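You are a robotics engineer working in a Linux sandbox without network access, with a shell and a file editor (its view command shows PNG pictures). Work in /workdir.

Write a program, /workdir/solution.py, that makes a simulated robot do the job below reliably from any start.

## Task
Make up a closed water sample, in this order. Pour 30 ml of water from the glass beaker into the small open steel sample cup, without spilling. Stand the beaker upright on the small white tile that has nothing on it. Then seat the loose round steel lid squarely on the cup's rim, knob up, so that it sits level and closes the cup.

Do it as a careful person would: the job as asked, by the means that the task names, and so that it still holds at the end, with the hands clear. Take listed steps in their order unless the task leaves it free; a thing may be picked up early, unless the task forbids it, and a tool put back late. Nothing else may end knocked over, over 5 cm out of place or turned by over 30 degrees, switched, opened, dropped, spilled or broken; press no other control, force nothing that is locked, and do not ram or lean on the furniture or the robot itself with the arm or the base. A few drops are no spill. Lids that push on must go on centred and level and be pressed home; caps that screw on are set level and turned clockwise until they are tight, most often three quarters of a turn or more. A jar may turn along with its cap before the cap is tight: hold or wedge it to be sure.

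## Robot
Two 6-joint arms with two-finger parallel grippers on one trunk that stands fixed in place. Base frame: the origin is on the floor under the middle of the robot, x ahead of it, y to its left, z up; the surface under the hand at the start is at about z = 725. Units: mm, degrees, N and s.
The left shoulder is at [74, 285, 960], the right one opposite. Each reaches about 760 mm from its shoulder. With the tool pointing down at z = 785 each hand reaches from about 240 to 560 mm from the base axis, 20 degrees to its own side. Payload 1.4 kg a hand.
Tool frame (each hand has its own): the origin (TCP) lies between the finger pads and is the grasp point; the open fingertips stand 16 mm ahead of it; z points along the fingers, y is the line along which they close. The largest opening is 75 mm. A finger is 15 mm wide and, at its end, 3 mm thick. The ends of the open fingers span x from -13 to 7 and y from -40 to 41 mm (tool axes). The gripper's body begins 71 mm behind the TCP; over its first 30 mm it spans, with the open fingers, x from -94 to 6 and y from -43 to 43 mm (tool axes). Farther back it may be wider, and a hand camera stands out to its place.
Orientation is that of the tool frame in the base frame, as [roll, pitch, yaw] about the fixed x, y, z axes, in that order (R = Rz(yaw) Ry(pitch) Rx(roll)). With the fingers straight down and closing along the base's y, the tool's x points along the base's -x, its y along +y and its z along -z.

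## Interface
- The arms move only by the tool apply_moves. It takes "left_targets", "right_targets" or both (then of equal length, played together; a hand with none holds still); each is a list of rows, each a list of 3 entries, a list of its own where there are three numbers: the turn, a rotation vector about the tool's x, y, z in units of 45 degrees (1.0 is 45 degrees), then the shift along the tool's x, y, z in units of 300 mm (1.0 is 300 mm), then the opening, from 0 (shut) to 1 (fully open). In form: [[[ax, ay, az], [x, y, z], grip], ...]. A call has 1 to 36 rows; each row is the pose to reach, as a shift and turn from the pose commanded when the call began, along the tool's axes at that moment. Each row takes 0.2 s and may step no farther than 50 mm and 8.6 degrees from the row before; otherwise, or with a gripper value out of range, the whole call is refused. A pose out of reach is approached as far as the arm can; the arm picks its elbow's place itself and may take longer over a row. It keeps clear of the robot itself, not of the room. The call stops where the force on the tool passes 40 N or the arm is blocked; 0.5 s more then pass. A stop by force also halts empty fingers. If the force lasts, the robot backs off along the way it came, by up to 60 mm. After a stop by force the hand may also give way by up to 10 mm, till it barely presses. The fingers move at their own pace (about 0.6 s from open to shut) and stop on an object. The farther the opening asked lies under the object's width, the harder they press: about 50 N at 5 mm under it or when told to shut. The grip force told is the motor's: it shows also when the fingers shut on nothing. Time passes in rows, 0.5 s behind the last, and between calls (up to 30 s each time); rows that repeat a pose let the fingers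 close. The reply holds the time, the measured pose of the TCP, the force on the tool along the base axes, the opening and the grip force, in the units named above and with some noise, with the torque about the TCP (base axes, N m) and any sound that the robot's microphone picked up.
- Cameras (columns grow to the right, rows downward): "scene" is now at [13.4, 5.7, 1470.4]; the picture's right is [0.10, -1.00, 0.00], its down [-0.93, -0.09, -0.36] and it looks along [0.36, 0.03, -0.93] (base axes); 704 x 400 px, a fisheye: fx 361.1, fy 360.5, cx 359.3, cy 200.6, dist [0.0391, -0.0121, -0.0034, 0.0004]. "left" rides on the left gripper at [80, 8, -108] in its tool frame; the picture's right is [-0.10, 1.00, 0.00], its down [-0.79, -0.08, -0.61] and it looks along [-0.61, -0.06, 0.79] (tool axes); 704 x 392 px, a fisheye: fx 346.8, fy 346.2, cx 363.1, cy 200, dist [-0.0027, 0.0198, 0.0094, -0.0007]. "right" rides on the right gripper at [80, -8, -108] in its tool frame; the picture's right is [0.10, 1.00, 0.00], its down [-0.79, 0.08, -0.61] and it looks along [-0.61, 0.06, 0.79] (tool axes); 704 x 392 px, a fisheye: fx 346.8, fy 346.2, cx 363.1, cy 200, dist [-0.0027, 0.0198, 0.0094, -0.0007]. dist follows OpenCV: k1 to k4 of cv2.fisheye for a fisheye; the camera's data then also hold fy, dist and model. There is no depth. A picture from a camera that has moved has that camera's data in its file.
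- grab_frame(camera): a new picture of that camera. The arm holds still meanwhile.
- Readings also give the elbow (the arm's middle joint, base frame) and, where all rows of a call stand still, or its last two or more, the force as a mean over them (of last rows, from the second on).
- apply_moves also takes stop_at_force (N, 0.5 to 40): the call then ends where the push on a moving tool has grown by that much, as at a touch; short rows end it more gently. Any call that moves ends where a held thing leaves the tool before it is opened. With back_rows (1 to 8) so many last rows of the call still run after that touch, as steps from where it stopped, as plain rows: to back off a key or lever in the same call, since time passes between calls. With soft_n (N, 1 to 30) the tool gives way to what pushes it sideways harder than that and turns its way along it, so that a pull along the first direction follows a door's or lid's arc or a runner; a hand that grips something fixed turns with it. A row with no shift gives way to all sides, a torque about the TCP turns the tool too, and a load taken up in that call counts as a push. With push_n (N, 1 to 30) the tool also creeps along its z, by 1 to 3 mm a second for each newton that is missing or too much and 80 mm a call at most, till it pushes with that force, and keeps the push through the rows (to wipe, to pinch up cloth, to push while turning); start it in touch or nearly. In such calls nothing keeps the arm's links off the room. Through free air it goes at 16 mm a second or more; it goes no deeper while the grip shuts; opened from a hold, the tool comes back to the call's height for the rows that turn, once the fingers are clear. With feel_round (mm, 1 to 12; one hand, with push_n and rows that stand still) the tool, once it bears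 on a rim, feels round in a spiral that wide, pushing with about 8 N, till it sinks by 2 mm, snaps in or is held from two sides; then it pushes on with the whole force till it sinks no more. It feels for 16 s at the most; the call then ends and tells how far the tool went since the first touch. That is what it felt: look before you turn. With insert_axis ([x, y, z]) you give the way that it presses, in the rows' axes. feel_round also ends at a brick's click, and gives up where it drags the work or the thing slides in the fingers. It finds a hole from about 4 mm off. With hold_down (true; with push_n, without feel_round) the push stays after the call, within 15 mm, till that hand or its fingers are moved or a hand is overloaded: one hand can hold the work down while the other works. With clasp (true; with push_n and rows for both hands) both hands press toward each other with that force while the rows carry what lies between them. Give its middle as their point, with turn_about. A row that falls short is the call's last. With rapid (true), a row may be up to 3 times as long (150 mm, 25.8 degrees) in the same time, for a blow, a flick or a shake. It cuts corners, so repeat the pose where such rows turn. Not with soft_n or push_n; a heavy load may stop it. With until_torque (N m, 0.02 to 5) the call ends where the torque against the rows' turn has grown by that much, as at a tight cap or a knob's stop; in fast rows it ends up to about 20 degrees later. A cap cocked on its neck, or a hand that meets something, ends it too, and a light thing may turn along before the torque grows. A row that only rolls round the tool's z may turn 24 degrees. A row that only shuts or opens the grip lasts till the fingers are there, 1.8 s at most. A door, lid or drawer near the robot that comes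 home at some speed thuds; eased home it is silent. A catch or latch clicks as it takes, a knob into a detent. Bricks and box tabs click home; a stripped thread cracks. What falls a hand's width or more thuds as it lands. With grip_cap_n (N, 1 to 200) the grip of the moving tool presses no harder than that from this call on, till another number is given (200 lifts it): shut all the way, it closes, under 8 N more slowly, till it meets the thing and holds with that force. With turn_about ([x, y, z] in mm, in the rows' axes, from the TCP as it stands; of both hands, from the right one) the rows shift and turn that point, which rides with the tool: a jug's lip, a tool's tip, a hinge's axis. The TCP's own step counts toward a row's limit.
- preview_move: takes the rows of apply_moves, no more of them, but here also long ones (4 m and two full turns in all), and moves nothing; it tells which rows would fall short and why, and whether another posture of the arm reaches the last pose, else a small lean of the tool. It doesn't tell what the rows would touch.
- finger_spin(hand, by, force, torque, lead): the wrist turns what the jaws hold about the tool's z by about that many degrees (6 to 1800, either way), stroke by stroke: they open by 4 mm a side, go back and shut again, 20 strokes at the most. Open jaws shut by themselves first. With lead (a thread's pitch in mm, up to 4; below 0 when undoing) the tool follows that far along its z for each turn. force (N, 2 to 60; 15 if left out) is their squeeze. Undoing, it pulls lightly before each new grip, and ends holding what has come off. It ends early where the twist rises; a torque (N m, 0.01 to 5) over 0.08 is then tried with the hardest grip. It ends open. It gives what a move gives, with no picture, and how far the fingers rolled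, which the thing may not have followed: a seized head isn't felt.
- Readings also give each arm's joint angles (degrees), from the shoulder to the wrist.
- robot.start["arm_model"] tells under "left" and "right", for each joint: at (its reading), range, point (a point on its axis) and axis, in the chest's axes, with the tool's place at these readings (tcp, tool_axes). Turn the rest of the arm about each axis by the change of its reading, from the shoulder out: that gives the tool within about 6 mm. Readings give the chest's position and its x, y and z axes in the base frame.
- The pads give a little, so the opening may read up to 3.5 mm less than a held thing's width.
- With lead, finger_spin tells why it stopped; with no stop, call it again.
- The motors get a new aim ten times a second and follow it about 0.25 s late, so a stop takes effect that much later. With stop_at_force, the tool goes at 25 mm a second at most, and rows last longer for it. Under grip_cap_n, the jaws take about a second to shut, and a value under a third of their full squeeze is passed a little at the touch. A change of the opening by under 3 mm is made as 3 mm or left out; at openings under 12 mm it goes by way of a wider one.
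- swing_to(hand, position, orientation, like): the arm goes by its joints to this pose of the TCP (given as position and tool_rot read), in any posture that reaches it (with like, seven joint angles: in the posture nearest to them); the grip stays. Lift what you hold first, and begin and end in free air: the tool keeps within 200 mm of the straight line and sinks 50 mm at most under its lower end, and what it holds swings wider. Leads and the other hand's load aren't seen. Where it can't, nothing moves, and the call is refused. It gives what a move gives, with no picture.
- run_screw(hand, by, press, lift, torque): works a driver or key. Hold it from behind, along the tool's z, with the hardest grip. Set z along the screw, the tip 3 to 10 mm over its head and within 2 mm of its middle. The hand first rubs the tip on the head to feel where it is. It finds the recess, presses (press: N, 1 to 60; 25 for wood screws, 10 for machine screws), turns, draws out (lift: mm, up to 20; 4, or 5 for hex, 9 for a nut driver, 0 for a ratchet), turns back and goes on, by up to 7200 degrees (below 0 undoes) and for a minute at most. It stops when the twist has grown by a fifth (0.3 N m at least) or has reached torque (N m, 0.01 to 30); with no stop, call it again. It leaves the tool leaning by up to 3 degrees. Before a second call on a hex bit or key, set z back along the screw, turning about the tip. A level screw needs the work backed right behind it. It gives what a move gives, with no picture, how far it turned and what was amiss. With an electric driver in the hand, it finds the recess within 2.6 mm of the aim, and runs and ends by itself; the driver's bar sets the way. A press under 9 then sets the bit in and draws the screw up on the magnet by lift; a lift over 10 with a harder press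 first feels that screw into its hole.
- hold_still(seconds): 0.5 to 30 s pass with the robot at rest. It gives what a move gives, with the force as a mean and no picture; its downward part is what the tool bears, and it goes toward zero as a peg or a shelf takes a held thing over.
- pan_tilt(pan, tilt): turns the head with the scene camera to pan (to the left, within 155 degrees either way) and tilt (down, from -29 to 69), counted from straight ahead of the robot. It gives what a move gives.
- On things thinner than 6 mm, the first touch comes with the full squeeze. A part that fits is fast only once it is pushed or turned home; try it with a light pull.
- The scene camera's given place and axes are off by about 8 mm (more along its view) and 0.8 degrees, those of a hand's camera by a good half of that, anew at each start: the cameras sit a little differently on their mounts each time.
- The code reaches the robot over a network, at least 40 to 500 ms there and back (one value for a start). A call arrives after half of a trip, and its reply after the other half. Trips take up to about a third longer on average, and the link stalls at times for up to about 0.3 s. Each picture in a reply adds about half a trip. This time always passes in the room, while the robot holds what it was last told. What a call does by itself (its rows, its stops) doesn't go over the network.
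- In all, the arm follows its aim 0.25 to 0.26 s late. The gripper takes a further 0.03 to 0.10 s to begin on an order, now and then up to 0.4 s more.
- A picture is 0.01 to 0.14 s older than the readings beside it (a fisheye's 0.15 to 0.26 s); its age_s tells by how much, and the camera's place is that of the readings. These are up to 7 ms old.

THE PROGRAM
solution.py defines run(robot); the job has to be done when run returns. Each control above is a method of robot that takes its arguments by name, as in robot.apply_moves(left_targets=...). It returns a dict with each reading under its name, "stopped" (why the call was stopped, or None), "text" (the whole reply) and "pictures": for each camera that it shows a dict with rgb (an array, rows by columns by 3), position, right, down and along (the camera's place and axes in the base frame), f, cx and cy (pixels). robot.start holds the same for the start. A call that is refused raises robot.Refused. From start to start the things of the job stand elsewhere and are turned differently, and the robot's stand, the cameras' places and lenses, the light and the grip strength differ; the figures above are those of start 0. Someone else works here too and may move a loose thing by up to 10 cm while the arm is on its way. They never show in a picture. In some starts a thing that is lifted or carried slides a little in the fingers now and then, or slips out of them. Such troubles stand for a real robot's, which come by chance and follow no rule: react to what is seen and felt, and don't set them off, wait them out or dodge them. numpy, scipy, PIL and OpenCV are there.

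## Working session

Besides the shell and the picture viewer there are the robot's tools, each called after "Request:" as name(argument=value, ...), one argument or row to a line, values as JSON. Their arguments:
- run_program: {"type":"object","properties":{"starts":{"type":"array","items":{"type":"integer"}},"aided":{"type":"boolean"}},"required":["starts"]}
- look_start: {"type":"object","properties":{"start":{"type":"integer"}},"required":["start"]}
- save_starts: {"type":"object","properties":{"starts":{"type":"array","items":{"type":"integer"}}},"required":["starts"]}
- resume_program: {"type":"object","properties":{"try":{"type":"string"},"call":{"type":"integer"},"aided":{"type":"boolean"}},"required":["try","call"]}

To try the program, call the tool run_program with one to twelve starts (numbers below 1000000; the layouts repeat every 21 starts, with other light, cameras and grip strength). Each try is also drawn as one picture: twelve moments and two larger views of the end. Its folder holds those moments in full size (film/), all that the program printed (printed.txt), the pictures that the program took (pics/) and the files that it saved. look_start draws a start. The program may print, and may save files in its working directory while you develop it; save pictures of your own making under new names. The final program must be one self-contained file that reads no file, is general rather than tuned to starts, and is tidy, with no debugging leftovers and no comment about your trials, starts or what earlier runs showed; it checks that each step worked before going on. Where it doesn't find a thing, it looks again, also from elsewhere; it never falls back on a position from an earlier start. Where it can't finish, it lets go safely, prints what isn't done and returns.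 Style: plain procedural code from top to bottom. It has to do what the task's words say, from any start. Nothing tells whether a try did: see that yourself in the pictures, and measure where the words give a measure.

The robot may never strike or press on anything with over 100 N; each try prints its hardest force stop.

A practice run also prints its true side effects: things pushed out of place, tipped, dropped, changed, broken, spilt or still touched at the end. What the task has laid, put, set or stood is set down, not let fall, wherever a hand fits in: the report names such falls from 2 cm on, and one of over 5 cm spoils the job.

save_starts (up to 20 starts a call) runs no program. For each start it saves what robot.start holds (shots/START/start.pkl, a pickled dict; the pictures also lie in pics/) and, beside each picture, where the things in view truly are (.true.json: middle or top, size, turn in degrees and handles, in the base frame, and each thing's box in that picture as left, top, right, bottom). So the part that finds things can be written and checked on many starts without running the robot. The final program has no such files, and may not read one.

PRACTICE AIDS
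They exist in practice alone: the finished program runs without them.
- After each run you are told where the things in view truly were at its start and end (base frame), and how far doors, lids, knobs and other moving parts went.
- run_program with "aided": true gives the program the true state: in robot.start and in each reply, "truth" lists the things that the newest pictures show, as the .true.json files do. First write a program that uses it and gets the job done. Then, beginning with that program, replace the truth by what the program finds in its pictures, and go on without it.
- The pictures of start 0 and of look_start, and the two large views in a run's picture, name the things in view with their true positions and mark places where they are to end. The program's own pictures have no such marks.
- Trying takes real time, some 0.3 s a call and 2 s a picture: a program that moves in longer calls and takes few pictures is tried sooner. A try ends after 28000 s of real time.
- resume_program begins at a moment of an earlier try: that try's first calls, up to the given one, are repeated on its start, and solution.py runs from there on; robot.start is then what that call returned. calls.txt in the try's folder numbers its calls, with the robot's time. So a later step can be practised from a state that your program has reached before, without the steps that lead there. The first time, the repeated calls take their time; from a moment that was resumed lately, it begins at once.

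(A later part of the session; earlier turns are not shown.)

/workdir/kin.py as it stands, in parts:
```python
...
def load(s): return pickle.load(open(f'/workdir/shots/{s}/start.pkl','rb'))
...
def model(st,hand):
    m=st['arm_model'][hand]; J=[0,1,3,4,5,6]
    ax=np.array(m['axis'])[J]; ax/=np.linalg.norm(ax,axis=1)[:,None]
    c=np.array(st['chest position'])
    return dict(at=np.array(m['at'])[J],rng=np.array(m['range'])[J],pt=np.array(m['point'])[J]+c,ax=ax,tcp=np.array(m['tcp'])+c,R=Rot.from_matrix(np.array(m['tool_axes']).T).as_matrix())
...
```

Request:
run_program(
  starts=[5,9,15,2,12,16],
  aided=true,
)

```text
start 5: the program ran to its end; ended at 334 s after 232 calls; force stops 0; side effects: none; picture: runs/021_start5/film.png
truly, at the start (base frame, mm): lab beaker middle [280.0, 260.0, 772.0], turned -47.0 degrees; steel sample cup middle [330.0, -5.0, 746.0], turned 115.0 degrees; small white tile middle [556.0, -19.0, 728.0], turned -89.0 degrees; flat cup lid middle [447.0, -208.0, 737.0], turned 21.0 degrees; sixth sample cup rim top [330.0, -5.0, 766.0], turned 0.0 degrees; watch glass middle [540.0, -260.0, 730.0], turned -90.0 degrees; test tube middle [515.0, -413.0, 804.0], turned 161.0 degrees; test tube middle [516.0, -443.0, 804.0], turned 161.0 degrees; test tube middle [550.0, -441.0, 804.0], turned 147.0 degrees; top drawer middle [451.0, -325.0, 616.0], slid to 0.0 (shut 0.0, open 455.0); test tube middle [518.0, -473.0, 804.0], turned 161.0 degrees
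truly, at the end (base frame, mm): lab beaker middle [556.0, -15.0, 778.0], turned 95.0 degrees; steel sample cup middle [335.0, -3.0, 746.0], turned 119.0 degrees; small white tile middle [556.0, -19.0, 728.0], turned -89.0 degrees; flat cup lid middle [335.0, -2.0, 776.0], turned 61.0 degrees; sixth sample cup rim top [335.0, -3.0, 766.0], turned 4.0 degrees; test tube middle [515.0, -413.0, 804.0], turned 161.0 degrees; test tube middle [516.0, -443.0, 804.0], turned 161.0 degrees; test tube middle [518.0, -473.0, 804.0], turned 161.0 degrees; test tube middle [525.0, -533.0, 804.0], turned 110.0 degrees; test tube middle [550.0, -441.0, 804.0], turned 147.0 degrees; test tube middle [556.0, -501.0, 804.0], turned 111.0 degrees; test tube rack middle [540.0, -490.0, 762.0], turned -87.0 degrees; test tube middle [557.0, -561.0, 804.0], turned 147.0 degrees; watch glass middle [540.0, -260.0, 730.0], turned -90.0 degrees; napkin pack middle [619.0, 423.0, 776.0], turned -81.0 degrees
truly, parts that move: top drawer slides from 0 (shut) to 455 (open) mm: 0 at the start, 0 to 0 on the way, 0 at the end; second drawer slides from 0 (shut) to 455 (open) mm: 0 at the start, 0 to 0 on the way, 0 at the end; lab balance side door slides from 0 (shut) to 108 (open) mm: 0 at the start, 0 to 0 on the way, 0 at the end; lab balance tare button slides from 0 (shut) to 2 (open) mm: -0 at the start, -0 to -0 on the way, -0 at the end; centrifuge speed knob turns from 0 (shut) to 270 (open) degrees: 0 at the start, 0 to 0 on the way, 0 at the end
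Done: 30 ml in the closed cup, the beaker on the tile.
real 1158 s

start 9: the program ran to its end; ended at 16 s after 10 calls; force stops 0; side effects: none; picture: runs/021_start9/film.png
truly, at the start (base frame, mm): lab beaker middle [369.0, 9.0, 772.0], turned -116.0 degrees; steel sample cup middle [484.0, -182.0, 746.0], turned 123.0 degrees; small white tile middle [613.0, -140.0, 728.0], turned -90.0 degrees; flat cup lid middle [470.0, -282.0, 737.0], turned 0.0 degrees; sixth sample cup rim top [484.0, -182.0, 766.0], turned 8.0 degrees; watch glass middle [590.0, -360.0, 730.0], turned -90.0 degrees; test tube middle [565.0, -513.0, 804.0], turned 161.0 degrees; test tube middle [566.0, -543.0, 804.0], turned 161.0 degrees
truly, at the end (base frame, mm): lab beaker middle [369.0, 9.0, 772.0], turned -116.0 degrees; steel sample cup middle [484.0, -182.0, 746.0], turned 123.0 degrees; small white tile middle [613.0, -140.0, 728.0], turned -90.0 degrees; flat cup lid middle [470.0, -282.0, 737.0], turned 0.0 degrees; sixth sample cup rim top [484.0, -182.0, 766.0], turned 8.0 degrees; test tube middle [565.0, -513.0, 804.0], turned 161.0 degrees; test tube middle [566.0, -543.0, 804.0], turned 161.0 degrees; test tube middle [568.0, -573.0, 804.0], turned 161.0 degrees; test tube middle [600.0, -541.0, 804.0], turned 147.0 degrees; test tube middle [575.0, -633.0, 804.0], turned 110.0 degrees; test tube middle [606.0, -601.0, 804.0], turned 111.0 degrees; watch glass middle [590.0, -360.0, 730.0], turned -90.0 degrees; test tube rack middle [590.0, -590.0, 762.0], turned -87.0 degrees
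pour: the right arm fell short of its goal
pour: the right arm fell short of its goal
pour: the right arm fell short of its goal
pour: the right arm fell short of its goal
Not done: pour the sample; stand the beaker on the tile; seat the lid on the cup
real 21 s

start 15: the program ran to its end; ended at 16 s after 10 calls; force stops 0; side effects: none; picture: runs/021_start15/film.png
truly, at the start (base frame, mm): lab beaker middle [343.0, 171.0, 772.0], turned 158.0 degrees; steel sample cup middle [241.0, -90.0, 746.0], turned 66.0 degrees; small white tile middle [463.0, -61.0, 728.0], turned -90.0 degrees; flat cup lid middle [206.0, -237.0, 737.0], turned 76.0 degrees; sixth sample cup rim top [241.0, -90.0, 766.0], turned -49.0 degrees; watch glass middle [490.0, -310.0, 730.0], turned -90.0 degrees; test tube middle [465.0, -462.0, 804.0], turned 161.0 degrees; test tube middle [466.0, -493.0, 804.0], turned 161.0 degrees; test tube middle [500.0, -491.0, 804.0], turned 147.0 degrees; test tube middle [468.0, -523.0, 804.0], turned 161.0 degrees
truly, at the end (base frame, mm): lab beaker middle [343.0, 171.0, 772.0], turned 158.0 degrees; steel sample cup middle [241.0, -90.0, 746.0], turned 66.0 degrees; small white tile middle [463.0, -61.0, 728.0], turned -90.0 degrees; flat cup lid middle [206.0, -237.0, 737.0], turned 76.0 degrees; sixth sample cup rim top [241.0, -90.0, 766.0], turned -49.0 degrees; test tube middle [465.0, -462.0, 804.0], turned 161.0 degrees; test tube middle [466.0, -493.0, 804.0], turned 161.0 degrees; test tube middle [468.0, -523.0, 804.0], turned 161.0 degrees; test tube middle [500.0, -491.0, 804.0], turned 147.0 degrees; test tube middle [475.0, -583.0, 804.0], turned 110.0 degrees; test tube middle [506.0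, -551.0, 804.0], turned 111.0 degrees; test tube rack middle [490.0, -540.0, 762.0], turned -87.0 degrees; test tube middle [507.0, -611.0, 804.0], turned 147.0 degrees; watch glass middle [490.0, -310.0, 730.0], turned -90.0 degrees; napkin pack middle [569.0, 373.0, 776.0], turned -81.0 degrees
pour: the right arm fell short of its goal
pour: the right arm fell short of its goal
pour: the right arm fell short of its goal
pour: the right arm fell short of its goal
Not done: pour the sample; stand the beaker on the tile; seat the lid on the cup
real 24 s

start 2: the program ran to its end; ended at 198 s after 170 calls; force stops 0; side effects: none; picture: runs/021_start2/film.png
truly, at the start (base frame, mm): lab beaker middle [364.0, 92.0, 772.0], turned 56.0 degrees; steel sample cup middle [416.0, -163.0, 746.0], turned -116.0 degrees; small white tile middle [580.0, -168.0, 728.0], turned -96.0 degrees; flat cup lid middle [315.0, -360.0, 737.0], turned 108.0 degrees; sixth sample cup rim top [416.0, -163.0, 766.0], turned 129.0 degrees; test tube middle [565.0, -512.0, 804.0], turned 161.0 degrees; napkin pack middle [669.0, 323.0, 776.0], turned -80.0 degrees; watch glass middle [590.0, -360.0, 730.0], turned -90.0 degrees; test tube middle [566.0, -543.0, 804.0], turned 161.0 degrees
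truly, at the end (base frame, mm): lab beaker middle [573.0, -122.0, 778.0], turned 95.0 degrees; steel sample cup middle [416.0, -160.0, 746.0], turned -114.0 degrees; small white tile middle [580.0, -168.0, 728.0], turned -96.0 degrees; flat cup lid middle [416.0, -160.0, 776.0], turned 172.0 degrees; sixth sample cup rim top [416.0, -160.0, 766.0], turned 131.0 degrees; test tube middle [565.0, -512.0, 804.0], turned 161.0 degrees; test tube middle [566.0, -543.0, 804.0], turned 161.0 degrees; test tube middle [568.0, -573.0, 804.0], turned 161.0 degrees; test tube middle [600.0, -541.0, 804.0], turned 147.0 degrees; test tube middle [575.0, -633.0, 804.0], turned 110.0 degrees; watch glass middle [590.0, -360.0, 730.0], turned -90.0 degrees; test tube middle [606.0, -601.0, 804.0], turned 111.0 degrees; test tube rack middle [590.0, -590.0, 762.0], turned -87.0 degrees
truly, parts that move: top drawer slides from 0 (shut) to 455 (open) mm: 0 at the start, 0 to 0 on the way, 0 at the end; lab balance side door slides from 0 (shut) to 108 (open) mm: 0 at the start, 0 to 0 on the way, 0 at the end; lab balance tare button slides from 0 (shut) to 2 (open) mm: -0 at the start, -0 to -0 on the way, -0 at the end; second drawer slides from 0 (shut) to 455 (open) mm: 0 at the start, 0 to 0 on the way, 0 at the end
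Done: 31 ml in the closed cup, the beaker on the tile.
real 689 s

start 12: the program ran to its end; ended at 231 s after 177 calls; force stops 0; side effects: none; picture: runs/021_start12/film.png
truly, at the start (base frame, mm): lab beaker middle [650.0, 163.0, 772.0], turned 151.0 degrees; steel sample cup middle [387.0, 9.0, 746.0], turned 91.0 degrees; small white tile middle [672.0, -80.0, 728.0], turned -103.0 degrees; flat cup lid middle [420.0, -239.0, 737.0], turned -17.0 degrees; sixth sample cup rim top [387.0, 9.0, 766.0], turned -24.0 degrees; test tube middle [665.0, -413.0, 804.0], turned 161.0 degrees; watch glass middle [690.0, -260.0, 730.0], turned -90.0 degrees; test tube middle [666.0, -443.0, 804.0], turned 161.0 degrees
truly, at the end (base frame, mm): lab beaker middle [657.0, 163.0, 772.0], turned 151.0 degrees; steel sample cup middle [387.0, 9.0, 746.0], turned 91.0 degrees; small white tile middle [672.0, -80.0, 728.0], turned -103.0 degrees; flat cup lid middle [420.0, -239.0, 737.0], turned -17.0 degrees; sixth sample cup rim top [387.0, 9.0, 766.0], turned -24.0 degrees
truly, parts that move: hot plate dial turns from 0 (shut) to 270 (open) degrees: 0 at the start, 0 to 0 on the way, 0 at the end; lab balance tare button slides from 0 (shut) to 2 (open) mm: -0 at the start, -0 to -0 on the way, -0 at the end; top drawer slides from 0 (shut) to 455 (open) mm: 0 at the start, 0 to 0 on the way, 0 at the end; second drawer slides from 0 (shut) to 455 (open) mm: 0 at the start, 0 to 0 on the way, 0 at the end; lab balance side door slides from 0 (shut) to 108 (open) mm: 0 at the start, 0 to 0 on the way, 0 at the end
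stand_beaker: the left arm fell short of its goal
stand_beaker: the left arm fell short of its goal
stand_beaker: the left arm was stopped: stopped in row 28 (left hand): the arm was blocked; the commanded pose is now the measured one
stand_beaker: the right arm fell short of its goal
Not done: stand the beaker on the tile; seat the lid on the cup
real 803 s

start 16: the program ran to its end; ended at 41 s after 26 calls; force stops 0; side effects: none; picture: runs/021_start16/film.png
truly, at the start (base frame, mm): lab beaker middle [532.0, 177.0, 772.0], turned -104.0 degrees; steel sample cup middle [292.0, 107.0, 746.0], turned -9.0 degrees; small white tile middle [563.0, 10.0, 728.0], turned -90.0 degrees; flat cup lid middle [431.0, -153.0, 737.0], turned -141.0 degrees; sixth sample cup rim top [292.0, 107.0, 766.0], turned -124.0 degrees; watch glass middle [540.0, -210.0, 730.0], turned -90.0 degrees; test tube middle [515.0, -363.0, 804.0], turned 161.0 degrees
truly, at the end (base frame, mm): lab beaker middle [532.0, 177.0, 772.0], turned -104.0 degrees; steel sample cup middle [292.0, 107.0, 746.0], turned -9.0 degrees; small white tile middle [563.0, 10.0, 728.0], turned -90.0 degrees; flat cup lid middle [431.0, -153.0, 737.0], turned -141.0 degrees; sixth sample cup rim top [292.0, 107.0, 766.0], turned -124.0 degrees; test tube middle [518.0, -423.0, 804.0], turned 161.0 degrees; test tube middle [516.0, -393.0, 804.0], turned 161.0 degrees; test tube middle [515.0, -363.0, 804.0], turned 161.0 degrees; test tube middle [525.0, -483.0, 804.0], turned 110.0 degrees; test tube middle [550.0, -391.0, 804.0], turned 147.0 degrees; test tube middle [556.0, -451.0, 804.0], turned 111.0 degrees; test tube middle [557.0, -511.0, 804.0], turned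 147.0 degrees; test tube rack middle [540.0, -440.0, 762.0], turned -87.0 degrees
pour: the left arm fell short of its goal
pour: the left arm fell short of its goal
pour: the left arm fell short of its goal
pour: the left arm fell short of its goal
Not done: pour the sample; stand the beaker on the tile; seat the lid on the cup
real 60 s
```

```bash
cd /workdir; for s in 9 15 16; do echo == $s; cut -c1-260 runs/021_start$s/notes.txt | head -50; cat runs/021_start$s/calls.txt | cut -c1-200 | head -30; done
```

```text
== 9
SHORT row 3 (row 3: joint 4 at its end (1 is at the shoulder); short by 8.0 mm and 0.0 degrees)
TROUBLE the right arm fell short of its goal
SHORT row 1 (row 1: joint 4 at its end (1 is at the shoulder); short by 5.0 mm and 0.0 degrees)
TROUBLE the right arm fell short of its goal
SHORT row 1 (row 1: joint 4 at its end (1 is at the shoulder); short by 5.0 mm and 0.0 degrees)
TROUBLE the right arm fell short of its goal
SHORT row 1 (row 1: joint 4 at its end (1 is at the shoulder); short by 5.0 mm and 0.0 degrees)
TROUBLE the right arm fell short of its goal
   move right [ 250. -430. 1000.] err [-0.2 -0.4 -4.2] [0.1 0.8 0.1] F [1.4, 1.1, 1.8] w 75.0
   move left [ 250.  430. 1000.] err [ 0.7 -0.6  0.2] [-0.6  0.  -0. ] F [-4.1, -2.5, -1.9] w 75.0
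1 1.4 s apply_moves
2 2.6 s apply_moves
3 4.0 s apply_moves
4 4.8 s apply_moves
5 6.2 s apply_moves
6 7.0 s apply_moves
7 8.4 s apply_moves
8 9.2 s apply_moves
9 11.8 s apply_moves
10 15.8 s apply_moves
== 15
SHORT row 3 (row 3: joint 4 at its end (1 is at the shoulder); short by 8.0 mm and 0.0 degrees)
TROUBLE the right arm fell short of its goal
SHORT row 1 (row 1: joint 4 at its end (1 is at the shoulder); short by 5.0 mm and 0.0 degrees)
TROUBLE the right arm fell short of its goal
SHORT row 1 (row 1: joint 4 at its end (1 is at the shoulder); short by 5.0 mm and 0.0 degrees)
TROUBLE the right arm fell short of its goal
SHORT row 1 (row 1: joint 4 at its end (1 is at the shoulder); short by 5.0 mm and 0.0 degrees)
TROUBLE the right arm fell short of its goal
   move right [ 250. -430. 1000.] err [ 3.1 -2.3 -1.5] [-0.2  0.2 -0.1] F [-1.6, 1.7, -2.3] w 75.0
   move left [ 250.  430. 1000.] err [1.2 0.3 0.6] [-0.6  0.1 -0.1] F [-2.2, -3.3, -2.2] w 75.0
1 1.4 s apply_moves
2 2.6 s apply_moves
3 4.0 s apply_moves
4 4.9 s apply_moves
5 6.3 s apply_moves
6 7.1 s apply_moves
7 8.5 s apply_moves
8 9.3 s apply_moves
9 12.2 s apply_moves
10 16.2 s apply_moves
== 16
   move right [ 266.8  -52.3 1007.8] err [ 0.3  0.  -1.1] [-0.2  0.2 -0.1] F [-2.7, -4.7, -4.5] w 75.0
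   move right [ 250. -430. 1000.] err [ 2.8 -1.5 -1.2] [ 0.4 -0.6 -0. ] F [-1.4, 2.3, -2.4] w 75.0
#0 call 4 t=7.7 right calibrate | beaker=[532,177,772]/0/-104 cup=[292,107,746]/0/-9 tile=[563,10,728]/0/-90 lid=[431,-153,737]/0/-141
mount right [-5.6  5.   3.1] 0.80
SHORT row 2 (row 2: joint 4 at its end (1 is at the shoulder); short by 4.0 mm and 0.0 degrees)
TROUBLE the left arm fell short of its goal
   move right [ 247.3 -428.9 1031.3] err [-0.4  1.7  0.2] [ 0.2  0.4 -0. ] F [-5.1, 1.9, -2.8] w 75.0
   move right [ 250. -430. 1000.] err [-0.4  0.7 -1.5] [-0.1 -0.2 -0.2] F [2.0, -1.4, 1.8] w 75.0
#1 call 10 t=16.7 right calibrate | 
mount right [ 0.2  0.5 -0.1] 0.79
SHORT row 1 (row 1: joint 4 at its end (1 is at the shoulder); short by 5.0 mm and 0.0 degrees)
TROUBLE the left arm fell short of its goal
   move right [ 250.3 -430.6 1031.4] err [-0.6 -0.9  3.7] [ 0.1  0.1 -0.1] F [-3.0, 1.4, -3.4] w 75.0
   move right [ 250. -430. 1000.] err [-2.1  1.2  0.8] [-0.3 -0.3  0.1] F [3.1, -0.4, 3.5] w 75.0
#2 call 16 t=25.4 right calibrate | 
mount right [ 0.   0.9 -0.1] 0.80
SHORT row 1 (row 1: joint 4 at its end (1 is at the shoulder); short by 5.0 mm and 0.0 degrees)
TROUBLE the left arm fell short of its goal
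   move right [ 252.  -430.9 1029.2] err [ 2.3 -1.1 -0.7] [ 0.2  0.3 -0. ] F [-2.5, 1.8, -2.2] w 75.0
   move right [ 250. -430. 1000.] err [-1.1 -0.6 -1.4] [-0.4 -0.4  0. ] F [3.2, -2.9, 1.2] w 75.0
#3 call 22 t=34.1 right calibrate | 
mount right [ 0.   0.2 -0.1] 0.78
SHORT row 1 (row 1: joint 4 at its end (1 is at the shoulder); short by 5.0 mm and 0.0 degrees)
TROUBLE the left arm fell short of its goal
   move right [ 250. -430. 1000.] err [-1.1 -0.2 -0.4] [0.  0.1 0.1] F [2.7, -0.9, 1.3] w 75.0
   move left [ 250.  430. 1000.] err [ 0.4 -0.6 -1.2] [-0.1  0.1  0.1] F [2.4, 2.4, 2.5] w 75.0
1 1.5 s apply_moves
2 3.4 s apply_moves
3 7.7 s apply_moves
4 8.1 s grab_frame
5 10.3 s apply_moves
6 11.6 s apply_moves
7 13.3 s apply_moves
8 15.2 s apply_moves
9 16.7 s apply_moves
10 17.1 s grab_frame
11 19.1 s apply_moves
12 20.2 s apply_moves
13 21.9 s apply_moves
14 23.9 s apply_moves
15 25.4 s apply_moves
16 25.8 s grab_frame
17 27.9 s apply_moves
18 29.0 s apply_moves
19 30.7 s apply_moves
20 32.6 s apply_moves
21 34.1 s apply_moves
22 34.5 s grab_frame
23 36.6 s apply_moves
24 37.7 s apply_moves
25 39.0 s apply_moves
26 40.6 s apply_moves
```

```bash
cd /workdir; for s in 12; do echo == $s; grep -E "TILT|RESULT|SEAT|TROUBLE|SHORT|press|^hold|^find|^way|^grasp|^turn to|^spout|^knob|^stand|survey" runs/021_start$s/notes.txt | cut -c1-170; done
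```

```text
== 12
#2 call 10 t=13.6 scene survey | 
survey cup [390.   27.5 766. ] 0.91
survey beaker [647.5 182.5 820. ] 0.75
survey lid [ 425.  -217.5  728.5] 1.00
survey tile [674. -56. 731.] 1.95
find beaker [640.9 170.7 800.2] [1.7 6.3 0. ] 0.52
spout -52 lead 0.026
spout -52 lead 0.013
spout -38 lead 0.026
spout -52 lead 0.004
spout -48 lead 0.033
grasp 6.8 34 rel 19.2
hold [-35.4  -0.1 -23.9] [-2.3 -0.7 -0.5] [-0.2  0.3  0. ] 69.1
way -124.5 side -54.8
find cup [384.    2.9 763.8] [-1.3  0.7  0. ] 0.79
hold [-37.   -1.3 -20.1] [-1.6 -1.3  3.7] [-1.8  2.3 -0. ] 69.1
TILT 48 poured 0.0 lip off [ 2.7 -3.6  2.7] [-0.4  0.5  0.8]
TILT 49.5 poured 0.0 lip off [ 3.3 -1.2  2.8] [-1.   0.5  1. ]
TILT 51.0 poured 0.0 lip off [ 1.3 -2.6  1.9] [-0.3  0.   0.3]
TILT 52.5 poured 0.0 lip off [ 0.6 -2.4  1. ] [-0.3  0.2  0.2]
TILT 54.0 poured 0.0 lip off [ 1.3 -0.3  0.7] [-0.4  0.4  0.5]
TILT 55.5 poured 0.0 lip off [-0.9 -1.4 -1. ] [0.4 0.2 0.3]
TILT 57.0 poured 0.0 lip off [ 0.3 -0.4  0.4] [0.  0.2 0.3]
TILT 58.5 poured 0.0 lip off [-0.6  0.3 -0.4] [-0.1  0.7  0.4]
TILT 60.0 poured 0.0 lip off [-0.9  0.5 -1.1] [-0.1  0.6  0.4]
TILT 61.5 poured 0.0 lip off [-0.8  0.  -0.6] [-0.2  0.4  0.3]
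TILT 63.0 poured 0.0 lip off [-0.9 -0.3 -0.6] [-0.2  0.3  0.6]
TILT 64.5 poured 0.0 lip off [-0.6 -0.9  0.5] [-0.1  0.2  0.5]
TILT 66.0 poured 12.9 lip off [-0.4 -0.4  0.5] [-0.3  0.5  0.2]
TILT 66.0 poured 14.5 lip off [-0.5  0.5 -1.3] [0.3 0.1 0.6]
TILT 66.7 poured 17.1 lip off [ 0.3 -0.6  0.8] [-0.2 -0.1  0.5]
TILT 67.1 poured 20.5 lip off [ 0.5 -0.4  1.1] [-0.1 -0.   0.3]
TILT 67.1 poured 21.3 lip off [ 0.5 -0.4  1. ] [-0.1 -0.   0.3]
TILT 67.5 poured 24.2 lip off [ 0.3  0.3 -0.8] [0.5 0.1 0. ]
TILT 67.5 poured 24.8 lip off [ 0.2  0.3 -1. ] [0.3 0.1 0.1]
TILT 67.8 poured 25.6 lip off [ 0.3  0.5 -0.9] [0.  0.3 0.1]
TILT 68.0 poured 26.3 lip off [ 1.7 -1.2  1.9] [-0.2 -0.4 -0. ]
TILT 68.2 poured 28.5 lip off [ 0.6 -1.4  1.8] [-0.  -0.4  0.1]
RESULT 29.8
hold [-36.6  -1.  -20. ] [0.3 0.4 0.2] [ 0.  -0.1 -0. ] 68.8
find tile [655.8 -83.4 722.4] [-1.7  2.2  0. ] 0.98
stand 0.6 [649.5 -46.3 731. ]
SHORT row 4 (row 4: the arm is stretched; short by 11.0 mm and 1.0 degrees)
TROUBLE the left arm fell short of its goal
SHORT row 7 (row 7: the arm is stretched; short by 15.0 mm and 0.0 degrees)
TROUBLE the left arm fell short of its goal
TROUBLE the left arm was stopped: stopped in row 28 (left hand): the arm was blocked; the commanded pose is now the measured one
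#48 call 163 t=197.8 scene survey | beaker=[409,269,886]/8/129
survey tile [674. -56. 731.] 1.95
hold [-35.6  -0.3 -23.1] [ 1.1  0.6 -3.2] [ 1.9 -2.  -0. ] 68.8
SHORT row 3 (row 3: joint 4 at its end (1 is at the shoulder); short by 25.0 mm and 0.0 degrees)
TROUBLE the right arm fell short of its goal
press [ 7.4 -2.6 -4.9] [-5.3, 1.4, 2.4] None ["left joints allow a turn about the tool's z of: [130.0, -100.0]", 'stops so far: 1']
```

View /workdir/runs/021_start12/film.png

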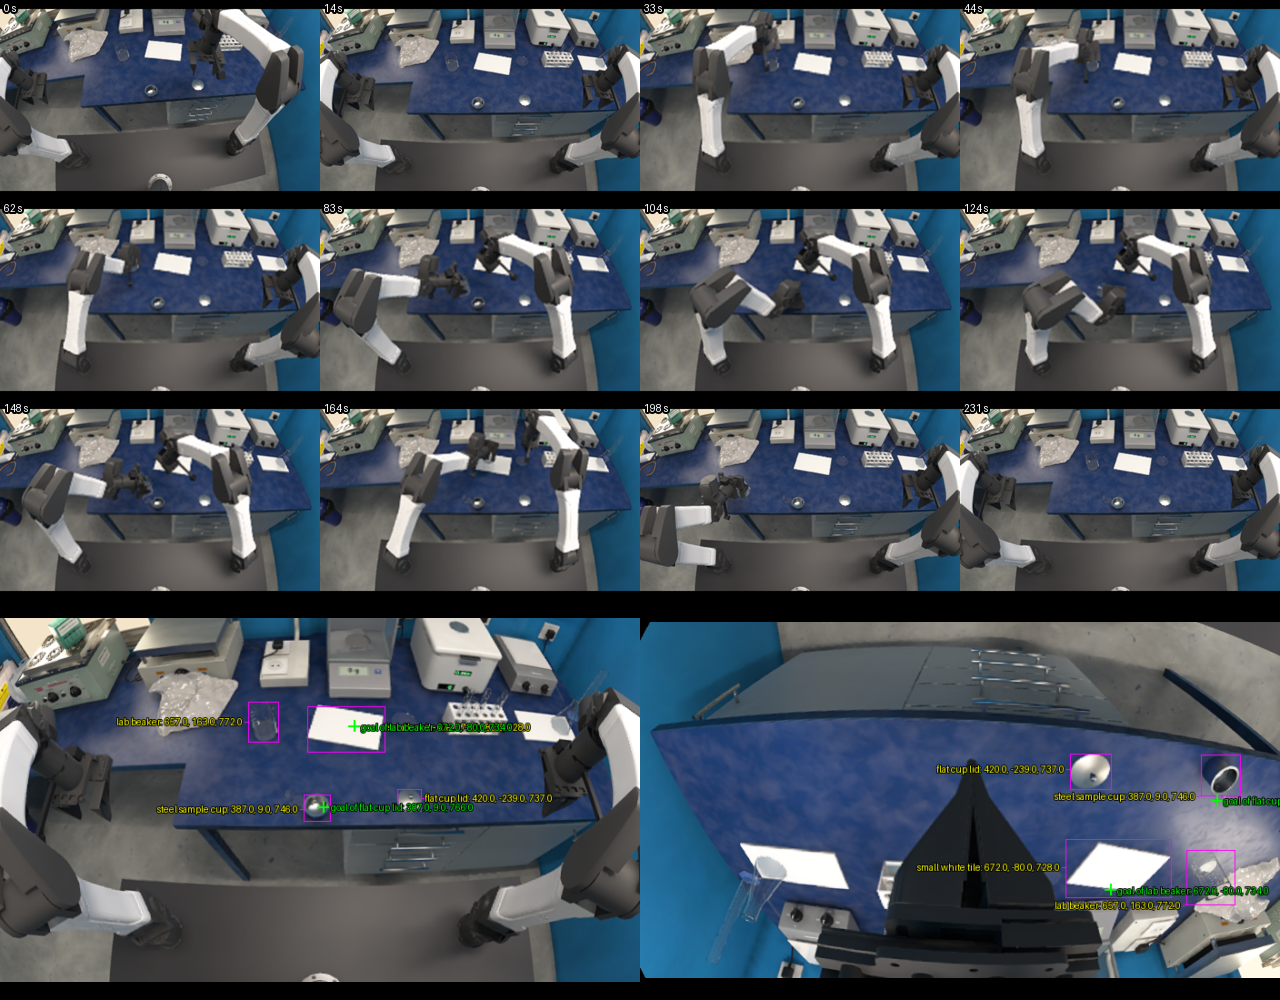

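```bash
cd /workdir; s=12; awk '/RESULT/{f=1} f' runs/021_start$s/notes.txt | cut -c1-190; sed -n 1,22p runs/021_start$s/notes.txt | cut -c1-190
```

```text
RESULT 29.8
   move left [439.2  71.3 833.8] err [ 0.9 -0.6 -5.7] [-0.2  0.  -0.6] F [2.1, -1.7, -1.7] w 68.8
#41 call 132 t=146.3 right sight | beaker=[427,64,855]/7/77
  follow cup [384.4   2.4 763.6] [-1.3  0.7  0. ] 0.72
  sight [416.9  67.6 900.3] tilt 7.1 error [ 21.    0.9 -18.8] [5.3 6.  0.4] 0.45
   water 30.6 ml score 0.45
#42 call 133 t=146.3 left check_hold | 
  follow beaker [438.2  68.6 881.1] [ 2.8 -0.7  0. ] 0.43
hold [-36.6  -1.  -20. ] [0.3 0.4 0.2] [ 0.  -0.1 -0. ] 68.8
   move right [490.9 -88.4 900.9] err [-2.4 -2.6  6.8] [ 0.2 -0.2 -0. ] F [8.4, 3.9, 0.8] w 0.0
   move right [ 590.6 -230.7  913.9] err [ 0.1  0.2 -2.9] [ 0.1  0.2 -0.2] F [-9.6, -1.7, -1.7] w 0.0
#43 call 140 t=157.7 right watch | beaker=[427,65,855]/7/77
find tile [655.8 -83.4 722.4] [-1.7  2.2  0. ] 0.98
stand 0.6 [649.5 -46.3 731. ]
   move left [648.4 -45.5 834.3] err [ 0.7 -0.5  1.7] [-0.1 -0.5 -0.3] F [-0.9, 1.1, 2.3] w 68.8
#44 call 145 t=164.0 right sight | beaker=[633,-51,853]/7/114
  follow tile [654.4 -83.3 724.1] [-1.7  2.2  0. ] 0.69
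  sight [613.8 -50.6 896.3] tilt 7.2 error [ 35.4   4.8 -22. ] [ 4.1  6.5 -0. ] 0.59
   spot off [-35.7  -4.3  20.3]
SHORT row 4 (row 4: the arm is stretched; short by 11.0 mm and 1.0 degrees)
TROUBLE the left arm fell short of its goal
   move right [ 590.7 -232.7  946. ] err [0.3 0.2 0.3] [-0.   0.4  0. ] F [-2.3, -0.4, 1.3] w 75.0
   move right [ 250. -430. 1000.] err [-2.7 -1.4 -0.9] [ 0.2 -0.8  0.4] F [0.1, 1.3, -1.2] w 75.0
#45 call 150 t=174.8 right calibrate | beaker=[612,-27,787]/1/114
mount right [-0.3  0.3  0.1] 0.83
SHORT row 7 (row 7: the arm is stretched; short by 15.0 mm and 0.0 degrees)
TROUBLE the left arm fell short of its goal
   move right [ 252.8 -428.4 1030.8] err [ 2.1 -0.9  0.2] [ 0.   0.1 -0.1] F [-3.0, 1.8, -2.2] w 75.0
   move right [ 250. -430. 1000.] err [-1.1  1.6 -1.4] [-0.  -0.7  0.1] F [3.9, -0.9, 3.0] w 75.0
#46 call 155 t=182.4 right calibrate | beaker=[614,-27,873]/1/114
mount right [ 0.1 -0.1 -0.2] 0.84
TROUBLE the left arm was stopped: stopped in row 28 (left hand): the arm was blocked; the commanded pose is now the measured one
   move right [ 250.8 -431.4 1031.2] err [ 0.5 -0.2  0.8] [ 0.1  0.2 -0. ] F [-2.6, 1.6, -2.5] w 75.0
   move right [ 250. -430. 1000.] err [-1.3  0.8 -0.6] [-0.  -0.6 -0. ] F [2.9, -2.7, 2.2] w 75.0
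#47 call 160 t=194.7 right calibrate | beaker=[404,265,877]/9/129
mount right [-0.2  0.2 -0.1] 0.86
   move left [418.7 270.4 868.3] err [-0.4  0.   1.6] [ 0.5 -0.5 -0.2] F [-2.8, -1.4, -3.7] w 68.8
#48 call 163 t=197.8 scene survey | beaker=[409,269,886]/8/129
survey tile [674. -56. 731.] 1.95
#49 call 164 t=197.8 left check_hold | 
  follow beaker [417.7 271.5 909. ] [-1.6 -1.9  0. ] 0.45
hold [-35.6  -0.3 -23.1] [ 1.1  0.6 -3.2] [ 1.9 -2.  -0. ] 68.8
SHORT row 3 (row 3: joint 4 at its end (1 is at the shoulder); short by 25.0 mm and 0.0 degrees)
TROUBLE the right arm fell short of its goal
   move right [ 250. -430. 1000.] err [ 0.8  1.  -5. ] [ 0.4  0.8 -0.3] F [1.6, -2.0, 3.4] w 0.0
   move left [419.9 269.8 867.5] err [ 1.7 -0.9  2.7] [ 0.1 -0.5  0. ] F [-2.2, 1.1, -4.3] w 68.8
   move left [659.7 170.7 870. ] err [-2.5 -0.2 -3.9] [-0.4  0.3 -0.1] F [0.4, 0.8, 0.5] w 68.8
   move left [659.7 170.7 764.4] err [ 1.4 -0.4  4.7] [ 0.1 -0.1 -0.1] F [0.0, 0.3, -0.7] w 68.8
press [ 7.4 -2.6 -4.9] [-5.3, 1.4, 2.4] None ["left joints allow a turn about the tool's z of: [130.0, -100.0]", 'stops so far: 1']
   move left [667.3 167.8 830. ] err [ 2.1 -0.5 16.6] [-0.2 -0.7  0.1] F [-0.5, 0.6, -1.9] w 75.0
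   move left [ 250.  430. 1000.] err [-0.6  2.7  0.1] [ 0.7  0.8 -0.1] F [3.3, 0.2, -0.3] w 75.0
   move right [ 338.9 -200.2 1007.5] err [0.7 0.5 0.3] [-0.1  0.2 -0. ] F [-4.9, -1.4, -2.8] w 75.0
   move right [ 250. -430. 1000.] err [ 1.3  0.3 -1.7] [ 0.5 -0.3  0.3] F [1.0, -0.2, -0.2] w 75.0
#0 call 4 t=6.3 right calibrate | beaker=[650,163,772]/0/151 cup=[387,9,746]/0/91 tile=[672,-80,728]/0/-103 lid=[420,-239,737]/0/-17
mount right [ 0.9 -1.6  3.3] 0.84
   move left [ 272.9  451.4 1011.5] err [0.9 0.7 1.7] [-0.   0.1 -0. ] F [-2.7, -0.8, -1.7] w 75.0
   move left [ 250.  430. 1000.] err [-1.  -2.9 -1.5] [ 0.  -0.5 -0.1] F [4.1, 3.3, 2.5] w 75.0
#1 call 8 t=11.7 left calibrate | 
mount left [-1.  -1.6  1.7] 0.79
#2 call 10 t=13.6 scene survey | 
survey cup [390.   27.5 766. ] 0.91
survey beaker [647.5 182.5 820. ] 0.75
survey lid [ 425.  -217.5  728.5] 1.00
survey tile [674. -56. 731.] 1.95
   move left [605.  182.8 896.3] err [ -0.4   1.4 -11.3] [0.3 1.  0.1] F [7.0, -0.6, 2.9] w 75.0
#3 call 19 t=22.6 left look_down | 
find beaker [640.9 170.7 800.2] [1.7 6.3 0. ] 0.52
#4 call 20 t=22.6 left see_beaker | 
spout -52 lead 0.026
  follow beaker [641.3 170.9 800. ] [1.8 6.2 0. ] 0.49
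   move left [604.7 193.  896.3] err [0.1 3.2 3.6] [-0.2 -0.2 -0.4] F [-5.7, -0.5, -1.0] w 75.0
#5 call 26 t=27.6 left see_beaker | 
spout -52 lead 0.013
```

```bash
cd /workdir; for s in 5 2; do echo == $s; grep -E "TILT|RESULT|SEAT|TROUBLE|SHORT|press|^hold|^find|^way|^grasp|^turn to|^spout|^knob|^stand|^survey" runs/021_start$s/notes.txt | cut -c1-130 | awk '!/poured 0.0/'; done; cat kin.py | head -80
```

```text
== 5
survey cup [332.5   0.  766. ] 0.91
survey beaker [282.5 270.  820. ] 0.73
survey lid [ 447.5 -202.5  728.5] 1.01
survey tile [558. -12. 731.] 1.95
find beaker [284.4 268.  815.7] [-0.5 -4.3  0. ] 0.58
spout 128 lead 0.060
spout 128 lead 0.180
turn to [382.3 139.5 816.4] by 125.6
grasp -78.5 90 rel -70.0
hold [ -1.7  -0.8 -27.4] [-2.2  0.1 -1.1] [-0.6  0.7  0. ] 68.8
hold [ -1.   -0.4 -26.2] [0.7 0.5 1.2] [-0.2  0.  -0. ] 68.8
press [  3.2  -2.6 -11.1] [-0.7, 0.4, 3.5] None ["left joints allow a turn about the tool's z of: [200.0, -40.0]"]
find beaker [383.4 132.2 820.4] [ 1.  -0.4  0. ] 0.48
spout -110 lead 0.057
spout -112 lead 0.185
grasp -56.9 34 rel -29.7
hold [-35.3  -1.4 -28.3] [ 0.3 -1.2 -4.1] [ 3.8 -1.7  0.1] 68.5
way -132.8 side -55.0
find cup [331.9   8.6 771.1] [ 3.2 -2.7  0. ] 0.90
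hold [-37.2  -1.6 -28.8] [-1.9 -0.2 -0.5] [-0.9  1.  -0. ] 68.5
TILT 67.5 poured 8.2 lip off [ 1.  -1.9  1.4] [-0.3 -0.2 -0.1]
TILT 67.5 poured 12.4 lip off [ 1.  -1.9  1.4] [-0.3 -0.2 -0.1]
TILT 67.8 poured 14.2 lip off [ 0.7 -0.7  0.3] [-0.2 -0.2  0.1]
TILT 68.5 poured 16.1 lip off [ 1.  -1.4  1.6] [-0.5 -0.4  0.1]
TILT 69.1 poured 20.3 lip off [ 0.1 -0.4  0.3] [-0.4 -0.2  0.3]
TILT 69.1 poured 25.0 lip off [-0.3  0.1 -0.2] [ 0.  -0.1 -0. ]
RESULT 26.3
TILT 66.1 poured 26.6 lip off [2.  4.5 4.3] [-0.9  1.   0.4]
TILT 66.3 poured 26.6 lip off [1.3 2.1 3.2] [-1.2  0.5  0. ]
TILT 66.6 poured 26.6 lip off [0.3 1.1 0.4] [-0.3  0.3  0.2]
TILT 66.9 poured 26.6 lip off [0.6 0.9 0.8] [-0.7  0.4  0.2]
TILT 67.2 poured 26.9 lip off [0.5 0.4 0.5] [-0.2  0.1 -0.1]
TILT 67.5 poured 26.6 lip off [0.7 0.8 0.7] [-0.4  0.2 -0. ]
TILT 67.8 poured 26.6 lip off [1.4 0.4 0.4] [-0.4  0.2  0.1]
TILT 68.1 poured 26.9 lip off [ 1.4  0.3 -0. ] [-0.1  0.  -0.1]
TILT 68.3 poured 27.1 lip off [ 0.4 -0.2 -1.1] [ 0.1  0.  -0.1]
TILT 68.5 poured 26.9 lip off [ 0.3 -0.4 -0.9] [ 0.1 -0.1 -0. ]
TILT 68.8 poured 26.6 lip off [ 0.4 -0.5 -0.6] [-0.2  0.2 -0.1]
TILT 69.1 poured 26.9 lip off [ 0.8 -1.1  1.3] [-0.1 -0.5  0. ]
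TILT 69.3 poured 28.2 lip off [ 0.6 -1.2  1.1] [-0.2 -0.2 -0. ]
RESULT 29.5
hold [-37.8  -2.5 -25.2] [-0.5 -0.9  3.5] [-1.4  1.9 -0. ] 68.5
find tile [565.  -11.7 746.3] [ 1.7 -3.3  0. ] 0.97
stand 0.2 [560.3  -0.1 731. ]
press [ 4.5 -3.3 -9.9] [-3.0, 2.5, 3.6] None ["left joints allow a turn about the tool's z of: [120.0, -110.0]"]
find lid [ 452.6 -197.4  737.3] [ 2.3 -3.5  0. ] 0.83
knob 14.6 62
hold [ 5.2  0.1 24.7] [-0.5 -0.2  0.5] [-0.5 -0.2  0. ] 10.5
hold [ 5.3  0.8 24.4] [ 0.1  0.7 -0.4] [0.3 0.3 0. ] 10.5
find cup [327.2  16.1 775.7] [ 3.8 -0.8  0. ] 0.68
press [ 5.1 -0.8 -5.7] [0.4, 4.6, 7.3] None ["right joints allow a turn about the tool's z of: [120.0, -120.0]", 'the right tool w
SEAT lean 1.5 off [6.2 2.7 3.5]
== 2
SHORT row 4 (row 4: joint 4 at its end (1 is at the shoulder); short by 9.0 mm and 0.0 degrees)
survey cup [ 430.  -172.5  766. ] 1.01
survey beaker [377.5  87.5 820. ] 0.74
survey lid [ 327.5 -372.5  728.5] 1.09
survey tile [ 598. -180.  731.] 1.89
find beaker [366.5  82.9 818.4] [-3.4 -4.1  0. ] 0.64
spout -122 lead 0.116
spout -122 lead 0.224
grasp -67.1 34 rel -32.0
hold [-38.9  -2.1 -18.2] [-2.7 -2.2  5.1] [-0.7  2.6  0. ] 69.1
way -136.9 side -54.7
find cup [ 421.9 -154.2  770.2] [ 2.8 -1.2  0. ] 0.90
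hold [-34.9   0.3 -24.5] [ 4.   2.5 -6.3] [ 2.8 -4.1  0.1] 69.1
TILT 67.5 poured 9.0 lip off [ 0.9 -0.3  1.5] [-0.2 -0.2 -0.1]
TILT 67.5 poured 14.5 lip off [0.7 0.  1.2] [-0.2 -0.1 -0. ]
TILT 67.5 poured 18.2 lip off [0.7 0.2 0.7] [-0.2 -0.2  0. ]
TILT 67.6 poured 22.9 lip off [ 1.   1.  -1.4] [ 0.1 -0.1  0.1]
TILT 67.6 poured 22.7 lip off [ 0.4  0.2 -1.3] [ 0.2 -0.2  0. ]
TILT 68.1 poured 24.2 lip off [ 0.9 -0.2 -0.6] [-0.2  0.1  0. ]
TILT 68.2 poured 26.3 lip off [-0.  -0.2  0. ] [ 0.1 -0.1  0. ]
TILT 68.2 poured 27.7 lip off [-0.3 -0.4  0.1] [ 0.  -0.1  0.1]
TILT 68.2 poured 27.9 lip off [-0.3 -0.5  0.1] [ 0.  -0.1  0. ]
TILT 68.4 poured 28.7 lip off [-0.1  0.2  0.4] [-0.3  0.2 -0.1]
RESULT 30.6
hold [-34.9   0.9 -28.3] [ 0.   0.6 -3.8] [-0.5 -0.2 -0. ] 67.8
find tile [ 597.9 -169.3  745.1] [ 1.9 -3.2  0. ] 0.95
stand 0.9 [ 586.2 -114.1  731. ]
press [  4.8  -4.4 -10.9] [-5.2, 4.6, 2.7] None ["left joints allow a turn about the tool's z of: [120.0, -110.0]"]
find lid [ 321.5 -361.8  732.5] [ 1.5 -3.   0. ] 0.87
knob -38.3 62
hold [ 4.4  0.6 24.8] [-1.   0.2  0.6] [ 0.1 -0.3  0. ] 10.2
hold [ 4.   0.2 24.9] [-0.4 -0.3  0.1] [-0.1 -0.1  0. ] 10.2
find cup [ 416.9 -151.8  769.1] [ 3.8 -1.7  0. ] 0.76
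press [ 3.4  4.6 -4.6] [-4.8, -2.4, 7.9] None ["right joints allow a turn about the tool's z of: [120.0, -120.0]", 'the right tool
SEAT lean 1.2 off [-0.1  4.4  2.3]
import numpy as np, pickle, json
from scipy.spatial.transform import Rotation as Rot
def load(s): return pickle.load(open(f'/workdir/shots/{s}/start.pkl','rb'))
def truth(s):
    th={}
    for c in ['scene','left','right']:
        for t in json.load(open(f'/workdir/shots/{s}/pics/000_{c}.true.json'))['things']:
            th.setdefault(t['name'],t)
    return th
def rod(a,t):
    K=np.array([[0,-a[2],a[1]],[a[2],0,-a[0]],[-a[1],a[0],0]])
    return np.eye(3)+np.sin(t)*K+(1-np.cos(t))*K@K
def model(st,hand):
    m=st['arm_model'][hand]; J=[0,1,3,4,5,6]
    ax=np.array(m['axis'])[J]; ax/=np.linalg.norm(ax,axis=1)[:,None]
    c=np.array(st['chest position'])
    return dict(at=np.array(m['at'])[J],rng=np.array(m['range'])[J],pt=np.array(m['point'])[J]+c,ax=ax,tcp=np.array(m['tcp'])+c,R=Rot.from_matrix(np.array(m['tool_axes']).T).as_matrix())
def fk(m,q):
    R=np.eye(3);t=np.zeros(3);P=[];A=[]
    for i in range(6):
        P.append(R@m['pt'][i]+t);A.append(R@m['ax'][i])
        r=rod(m['ax'][i],np.radians(q[i]-m['at'][i]))
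        t=R@(m['pt'][i]-r@m['pt'][i])+t;R=R@r
    return R@m['tcp']+t,R@m['R'],np.array(P),np.array(A)
def ik(m,p,R,q):
    q=np.array(q,float)
    for it in range(60):
        p0,R0,P,A=fk(m,q)
        e=np.r_[p-p0,200*Rot.from_matrix(R@R0.T).as_rotvec()]
        if np.linalg.norm(e)<.3:break
        J=np.vstack([np.cross(A,p0-P).T,200*A.T])
        d=np.degrees(np.linalg.solve(J.T@J+30*np.eye(6),J.T@e))
        d*=min(1,20/np.abs(d).max())
        q=np.clip(q+d,m['rng'][:,0],m['rng'][:,1])
    return q,np.linalg.norm(e)
def toolR(az,pitch):
    return Rot.from_euler('xyz',[180,90-pitch,180+az],degrees=True).as_matrix()
if __name__=='__main__':
    np.set_printoptions(precision=1,suppress=True,linewidth=150)
    st=load(0);m=model(st,'left')
    print(fk(m,[19.8,0.3,105.3,74.2,90.4,19.7])[:2])
    print(fk(m,[0,0,90,0,90,0]))
    print(toolR(0,30))
    for s in range(21):
        th=truth(s)
        out=f'{s:2d} '
        for pitch in (25,35,45,55):
            out+=f' | p{pitch}'
            for n in ('lab beaker','small white tile'):
                c=np.array(th[n]['centre']);c[2]=785
                rad=np.degrees(np.arctan2(c[1]-300,c[0]-60))
                q,e=ik(m,c,toolR(rad,pitch),[-rad,20,100,0,90,0])
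                out+=f' {np.hypot(c[1]-300,c[0]-60):4.0f}:'+(f'{q[1]:4.0f}{q[2]:4.0f}{q[3]:4.0f}' if e<1 else f'  e={e:5.0f}   ')
        print(out)
```

```bash
cd /workdir; cat data.py; cat sheet.py; python3 -c "
import pickle,numpy as np
L=pickle.load(open('runs/021_start12/log.pkl','rb'))
for i in (44,45,46,47,48): r=L[i]['r']; print(i,r['left_position'],r['left_tool_rot'],r['left_joint angles'],r['left_elbow'],r['left_force'])
import kin
m=kin.model(kin.load(12),'left'); print(m['rng'])
"; sed -n 150,166p runs/021_start12/calls.txt
```

```text
import pickle,glob,json,numpy as np
NAMES={'lab beaker':'beaker','steel sample cup':'cup','flat cup lid':'lid','small white tile':'tile'}
def tdict(things):
    out={}
    for t in things:
        if t['name'] in NAMES: out.setdefault(NAMES[t['name']],t)
    return out
def starts():
    for s in range(41):
        d=pickle.load(open(f'/workdir/shots/{s}/start.pkl','rb'))
        for c in ('scene','left','right'):
            yield dict(id=f's{s}{c[0]}',cam=c,tag='start',pic=d['pictures'][c],r=d,T=tdict(json.load(open(f'/workdir/shots/{s}/pics/000_{c}.true.json'))['things']))
def logs(pat):
    for d in sorted(glob.glob(f'/workdir/runs/{pat}*')):
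        try: L=pickle.load(open(d+'/log.pkl','rb'))
        except FileNotFoundError: continue
        for i,e in enumerate(L):
            e['id']=d.split('/')[-1].replace('_start','.')+f'#{i}'; e['T']=tdict(e['truth'] or []); yield e
import cv2,numpy as np,pickle,sys,glob
def sheet(ims,out,cols=2,scale=1):
    ims=[cv2.resize(i,None,fx=scale,fy=scale,interpolation=cv2.INTER_AREA if scale<1 else cv2.INTER_CUBIC) if scale!=1 else i for i in ims]
    H=max(i.shape[0] for i in ims);W=max(i.shape[1] for i in ims)
    ims=[cv2.copyMakeBorder(i,0,H-i.shape[0],0,W-i.shape[1],cv2.BORDER_CONSTANT) for i in ims]
    while len(ims)%cols: ims.append(np.zeros_like(ims[0]))
    cv2.imwrite(out,np.vstack([np.hstack(ims[i:i+cols]) for i in range(0,len(ims),cols)]))
def lab(im,t):
    im=np.ascontiguousarray(im); cv2.putText(im,t,(4,14),0,.45,(0,255,255),1); return im
if __name__=='__main__':
    d=glob.glob(f'/workdir/runs/{sys.argv[1]}*')[0]
    L=pickle.load(open(d+'/log.pkl','rb'))
    sel=sys.argv[2] if len(sys.argv)>2 else 'True'
    crop=eval(sys.argv[5]) if len(sys.argv)>5 else None
    ims=[]
    for i,e in enumerate(L):
        if eval(sel,dict(i=i,cam=e['cam'],tag=e['tag'])):
            im=e['pic']['rgb'][:,:,::-1]
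            if crop: im=im[crop[1]:crop[3],crop[0]:crop[2]]
            sc=float(sys.argv[4]) if len(sys.argv)>4 else 1
            im=cv2.resize(np.ascontiguousarray(im),None,fx=sc,fy=sc,interpolation=cv2.INTER_AREA if sc<1 else cv2.INTER_CUBIC)
            ims.append(lab(im,f"{i} {e['cam']} {e['tag']}"))
    sheet(ims,'/workdir/view/s.png',int(sys.argv[3]) if len(sys.argv)>3 else 2)
44 [647.7, -45.0, 832.6] [-177.2, 59.1, 152.3] [30.1, 64.6, 0.0, 57.5, -1.2, 89.2, 1.2] [283.9, 170.1, 1072.9] [-0.9, 1.1, 2.3]
45 [666.1, -40.0, 769.2] [-177.8, 51.0, 151.8] [28.9, 87.6, 0.0, 20.0, 21.4, 88.4, 0.4] [308.0, 163.0, 971.0] [5.3, -2.6, -4.5]
46 [663.3, -37.7, 863.3] [-177.8, 52.2, 151.8] [28.8, 77.4, 0.0, 20.2, 30.2, 88.3, 0.4] [303.0, 165.9, 1018.0] [3.1, -1.3, -3.2]
47 [414.5, 266.9, 856.6] [-173.7, 60.0, 170.5] [-1.1, 2.7, 0.0, 156.7, -38.4, 74.5, -5.5] [93.0, 301.0, 1224.1] [-3.7, 0.3, -1.4]
48 [419.0, 270.1, 866.6] [-176.4, 59.1, 168.3] [-1.1, 0.4, 0.0, 154.2, -32.6, 75.4, -6.8] [82.0, 300.0, 1223.9] [-1.9, -0.2, -2.5]
[[-148.  173.]
 [ -88.  118.]
 [   2.  175.]
 [ -88.   88.]
 [   2.  178.]
 [-118.  118.]]
150 175.1 s grab_frame
151 177.7 s apply_moves
152 179.3 s apply_moves
153 181.1 s apply_moves
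154 182.4 s apply_moves
155 182.7 s grab_frame
156 189.9 s apply_moves
157 191.5 s apply_moves
158 193.3 s apply_moves
159 194.7 s apply_moves
160 194.9 s grab_frame
161 196.5 s apply_moves
162 197.8 s pan_tilt
163 198.1 s grab_frame
164 199.0 s grab_frame
165 201.8 s apply_moves
166 203.1 s apply_moves
```

```bash
cd /workdir; python3 sheet.py 021_start12 "i in (3,5,6,7,8,9)" 3 0.9 ; ls runs/021_start12/film
```

```text
00_0s.png
01_14s.png
02_33s.png
03_44s.png
04_62s.png
05_83s.png
06_104s.png
07_124s.png
08_148s.png
09_164s.png
10_198s.png
11_231s.png
```

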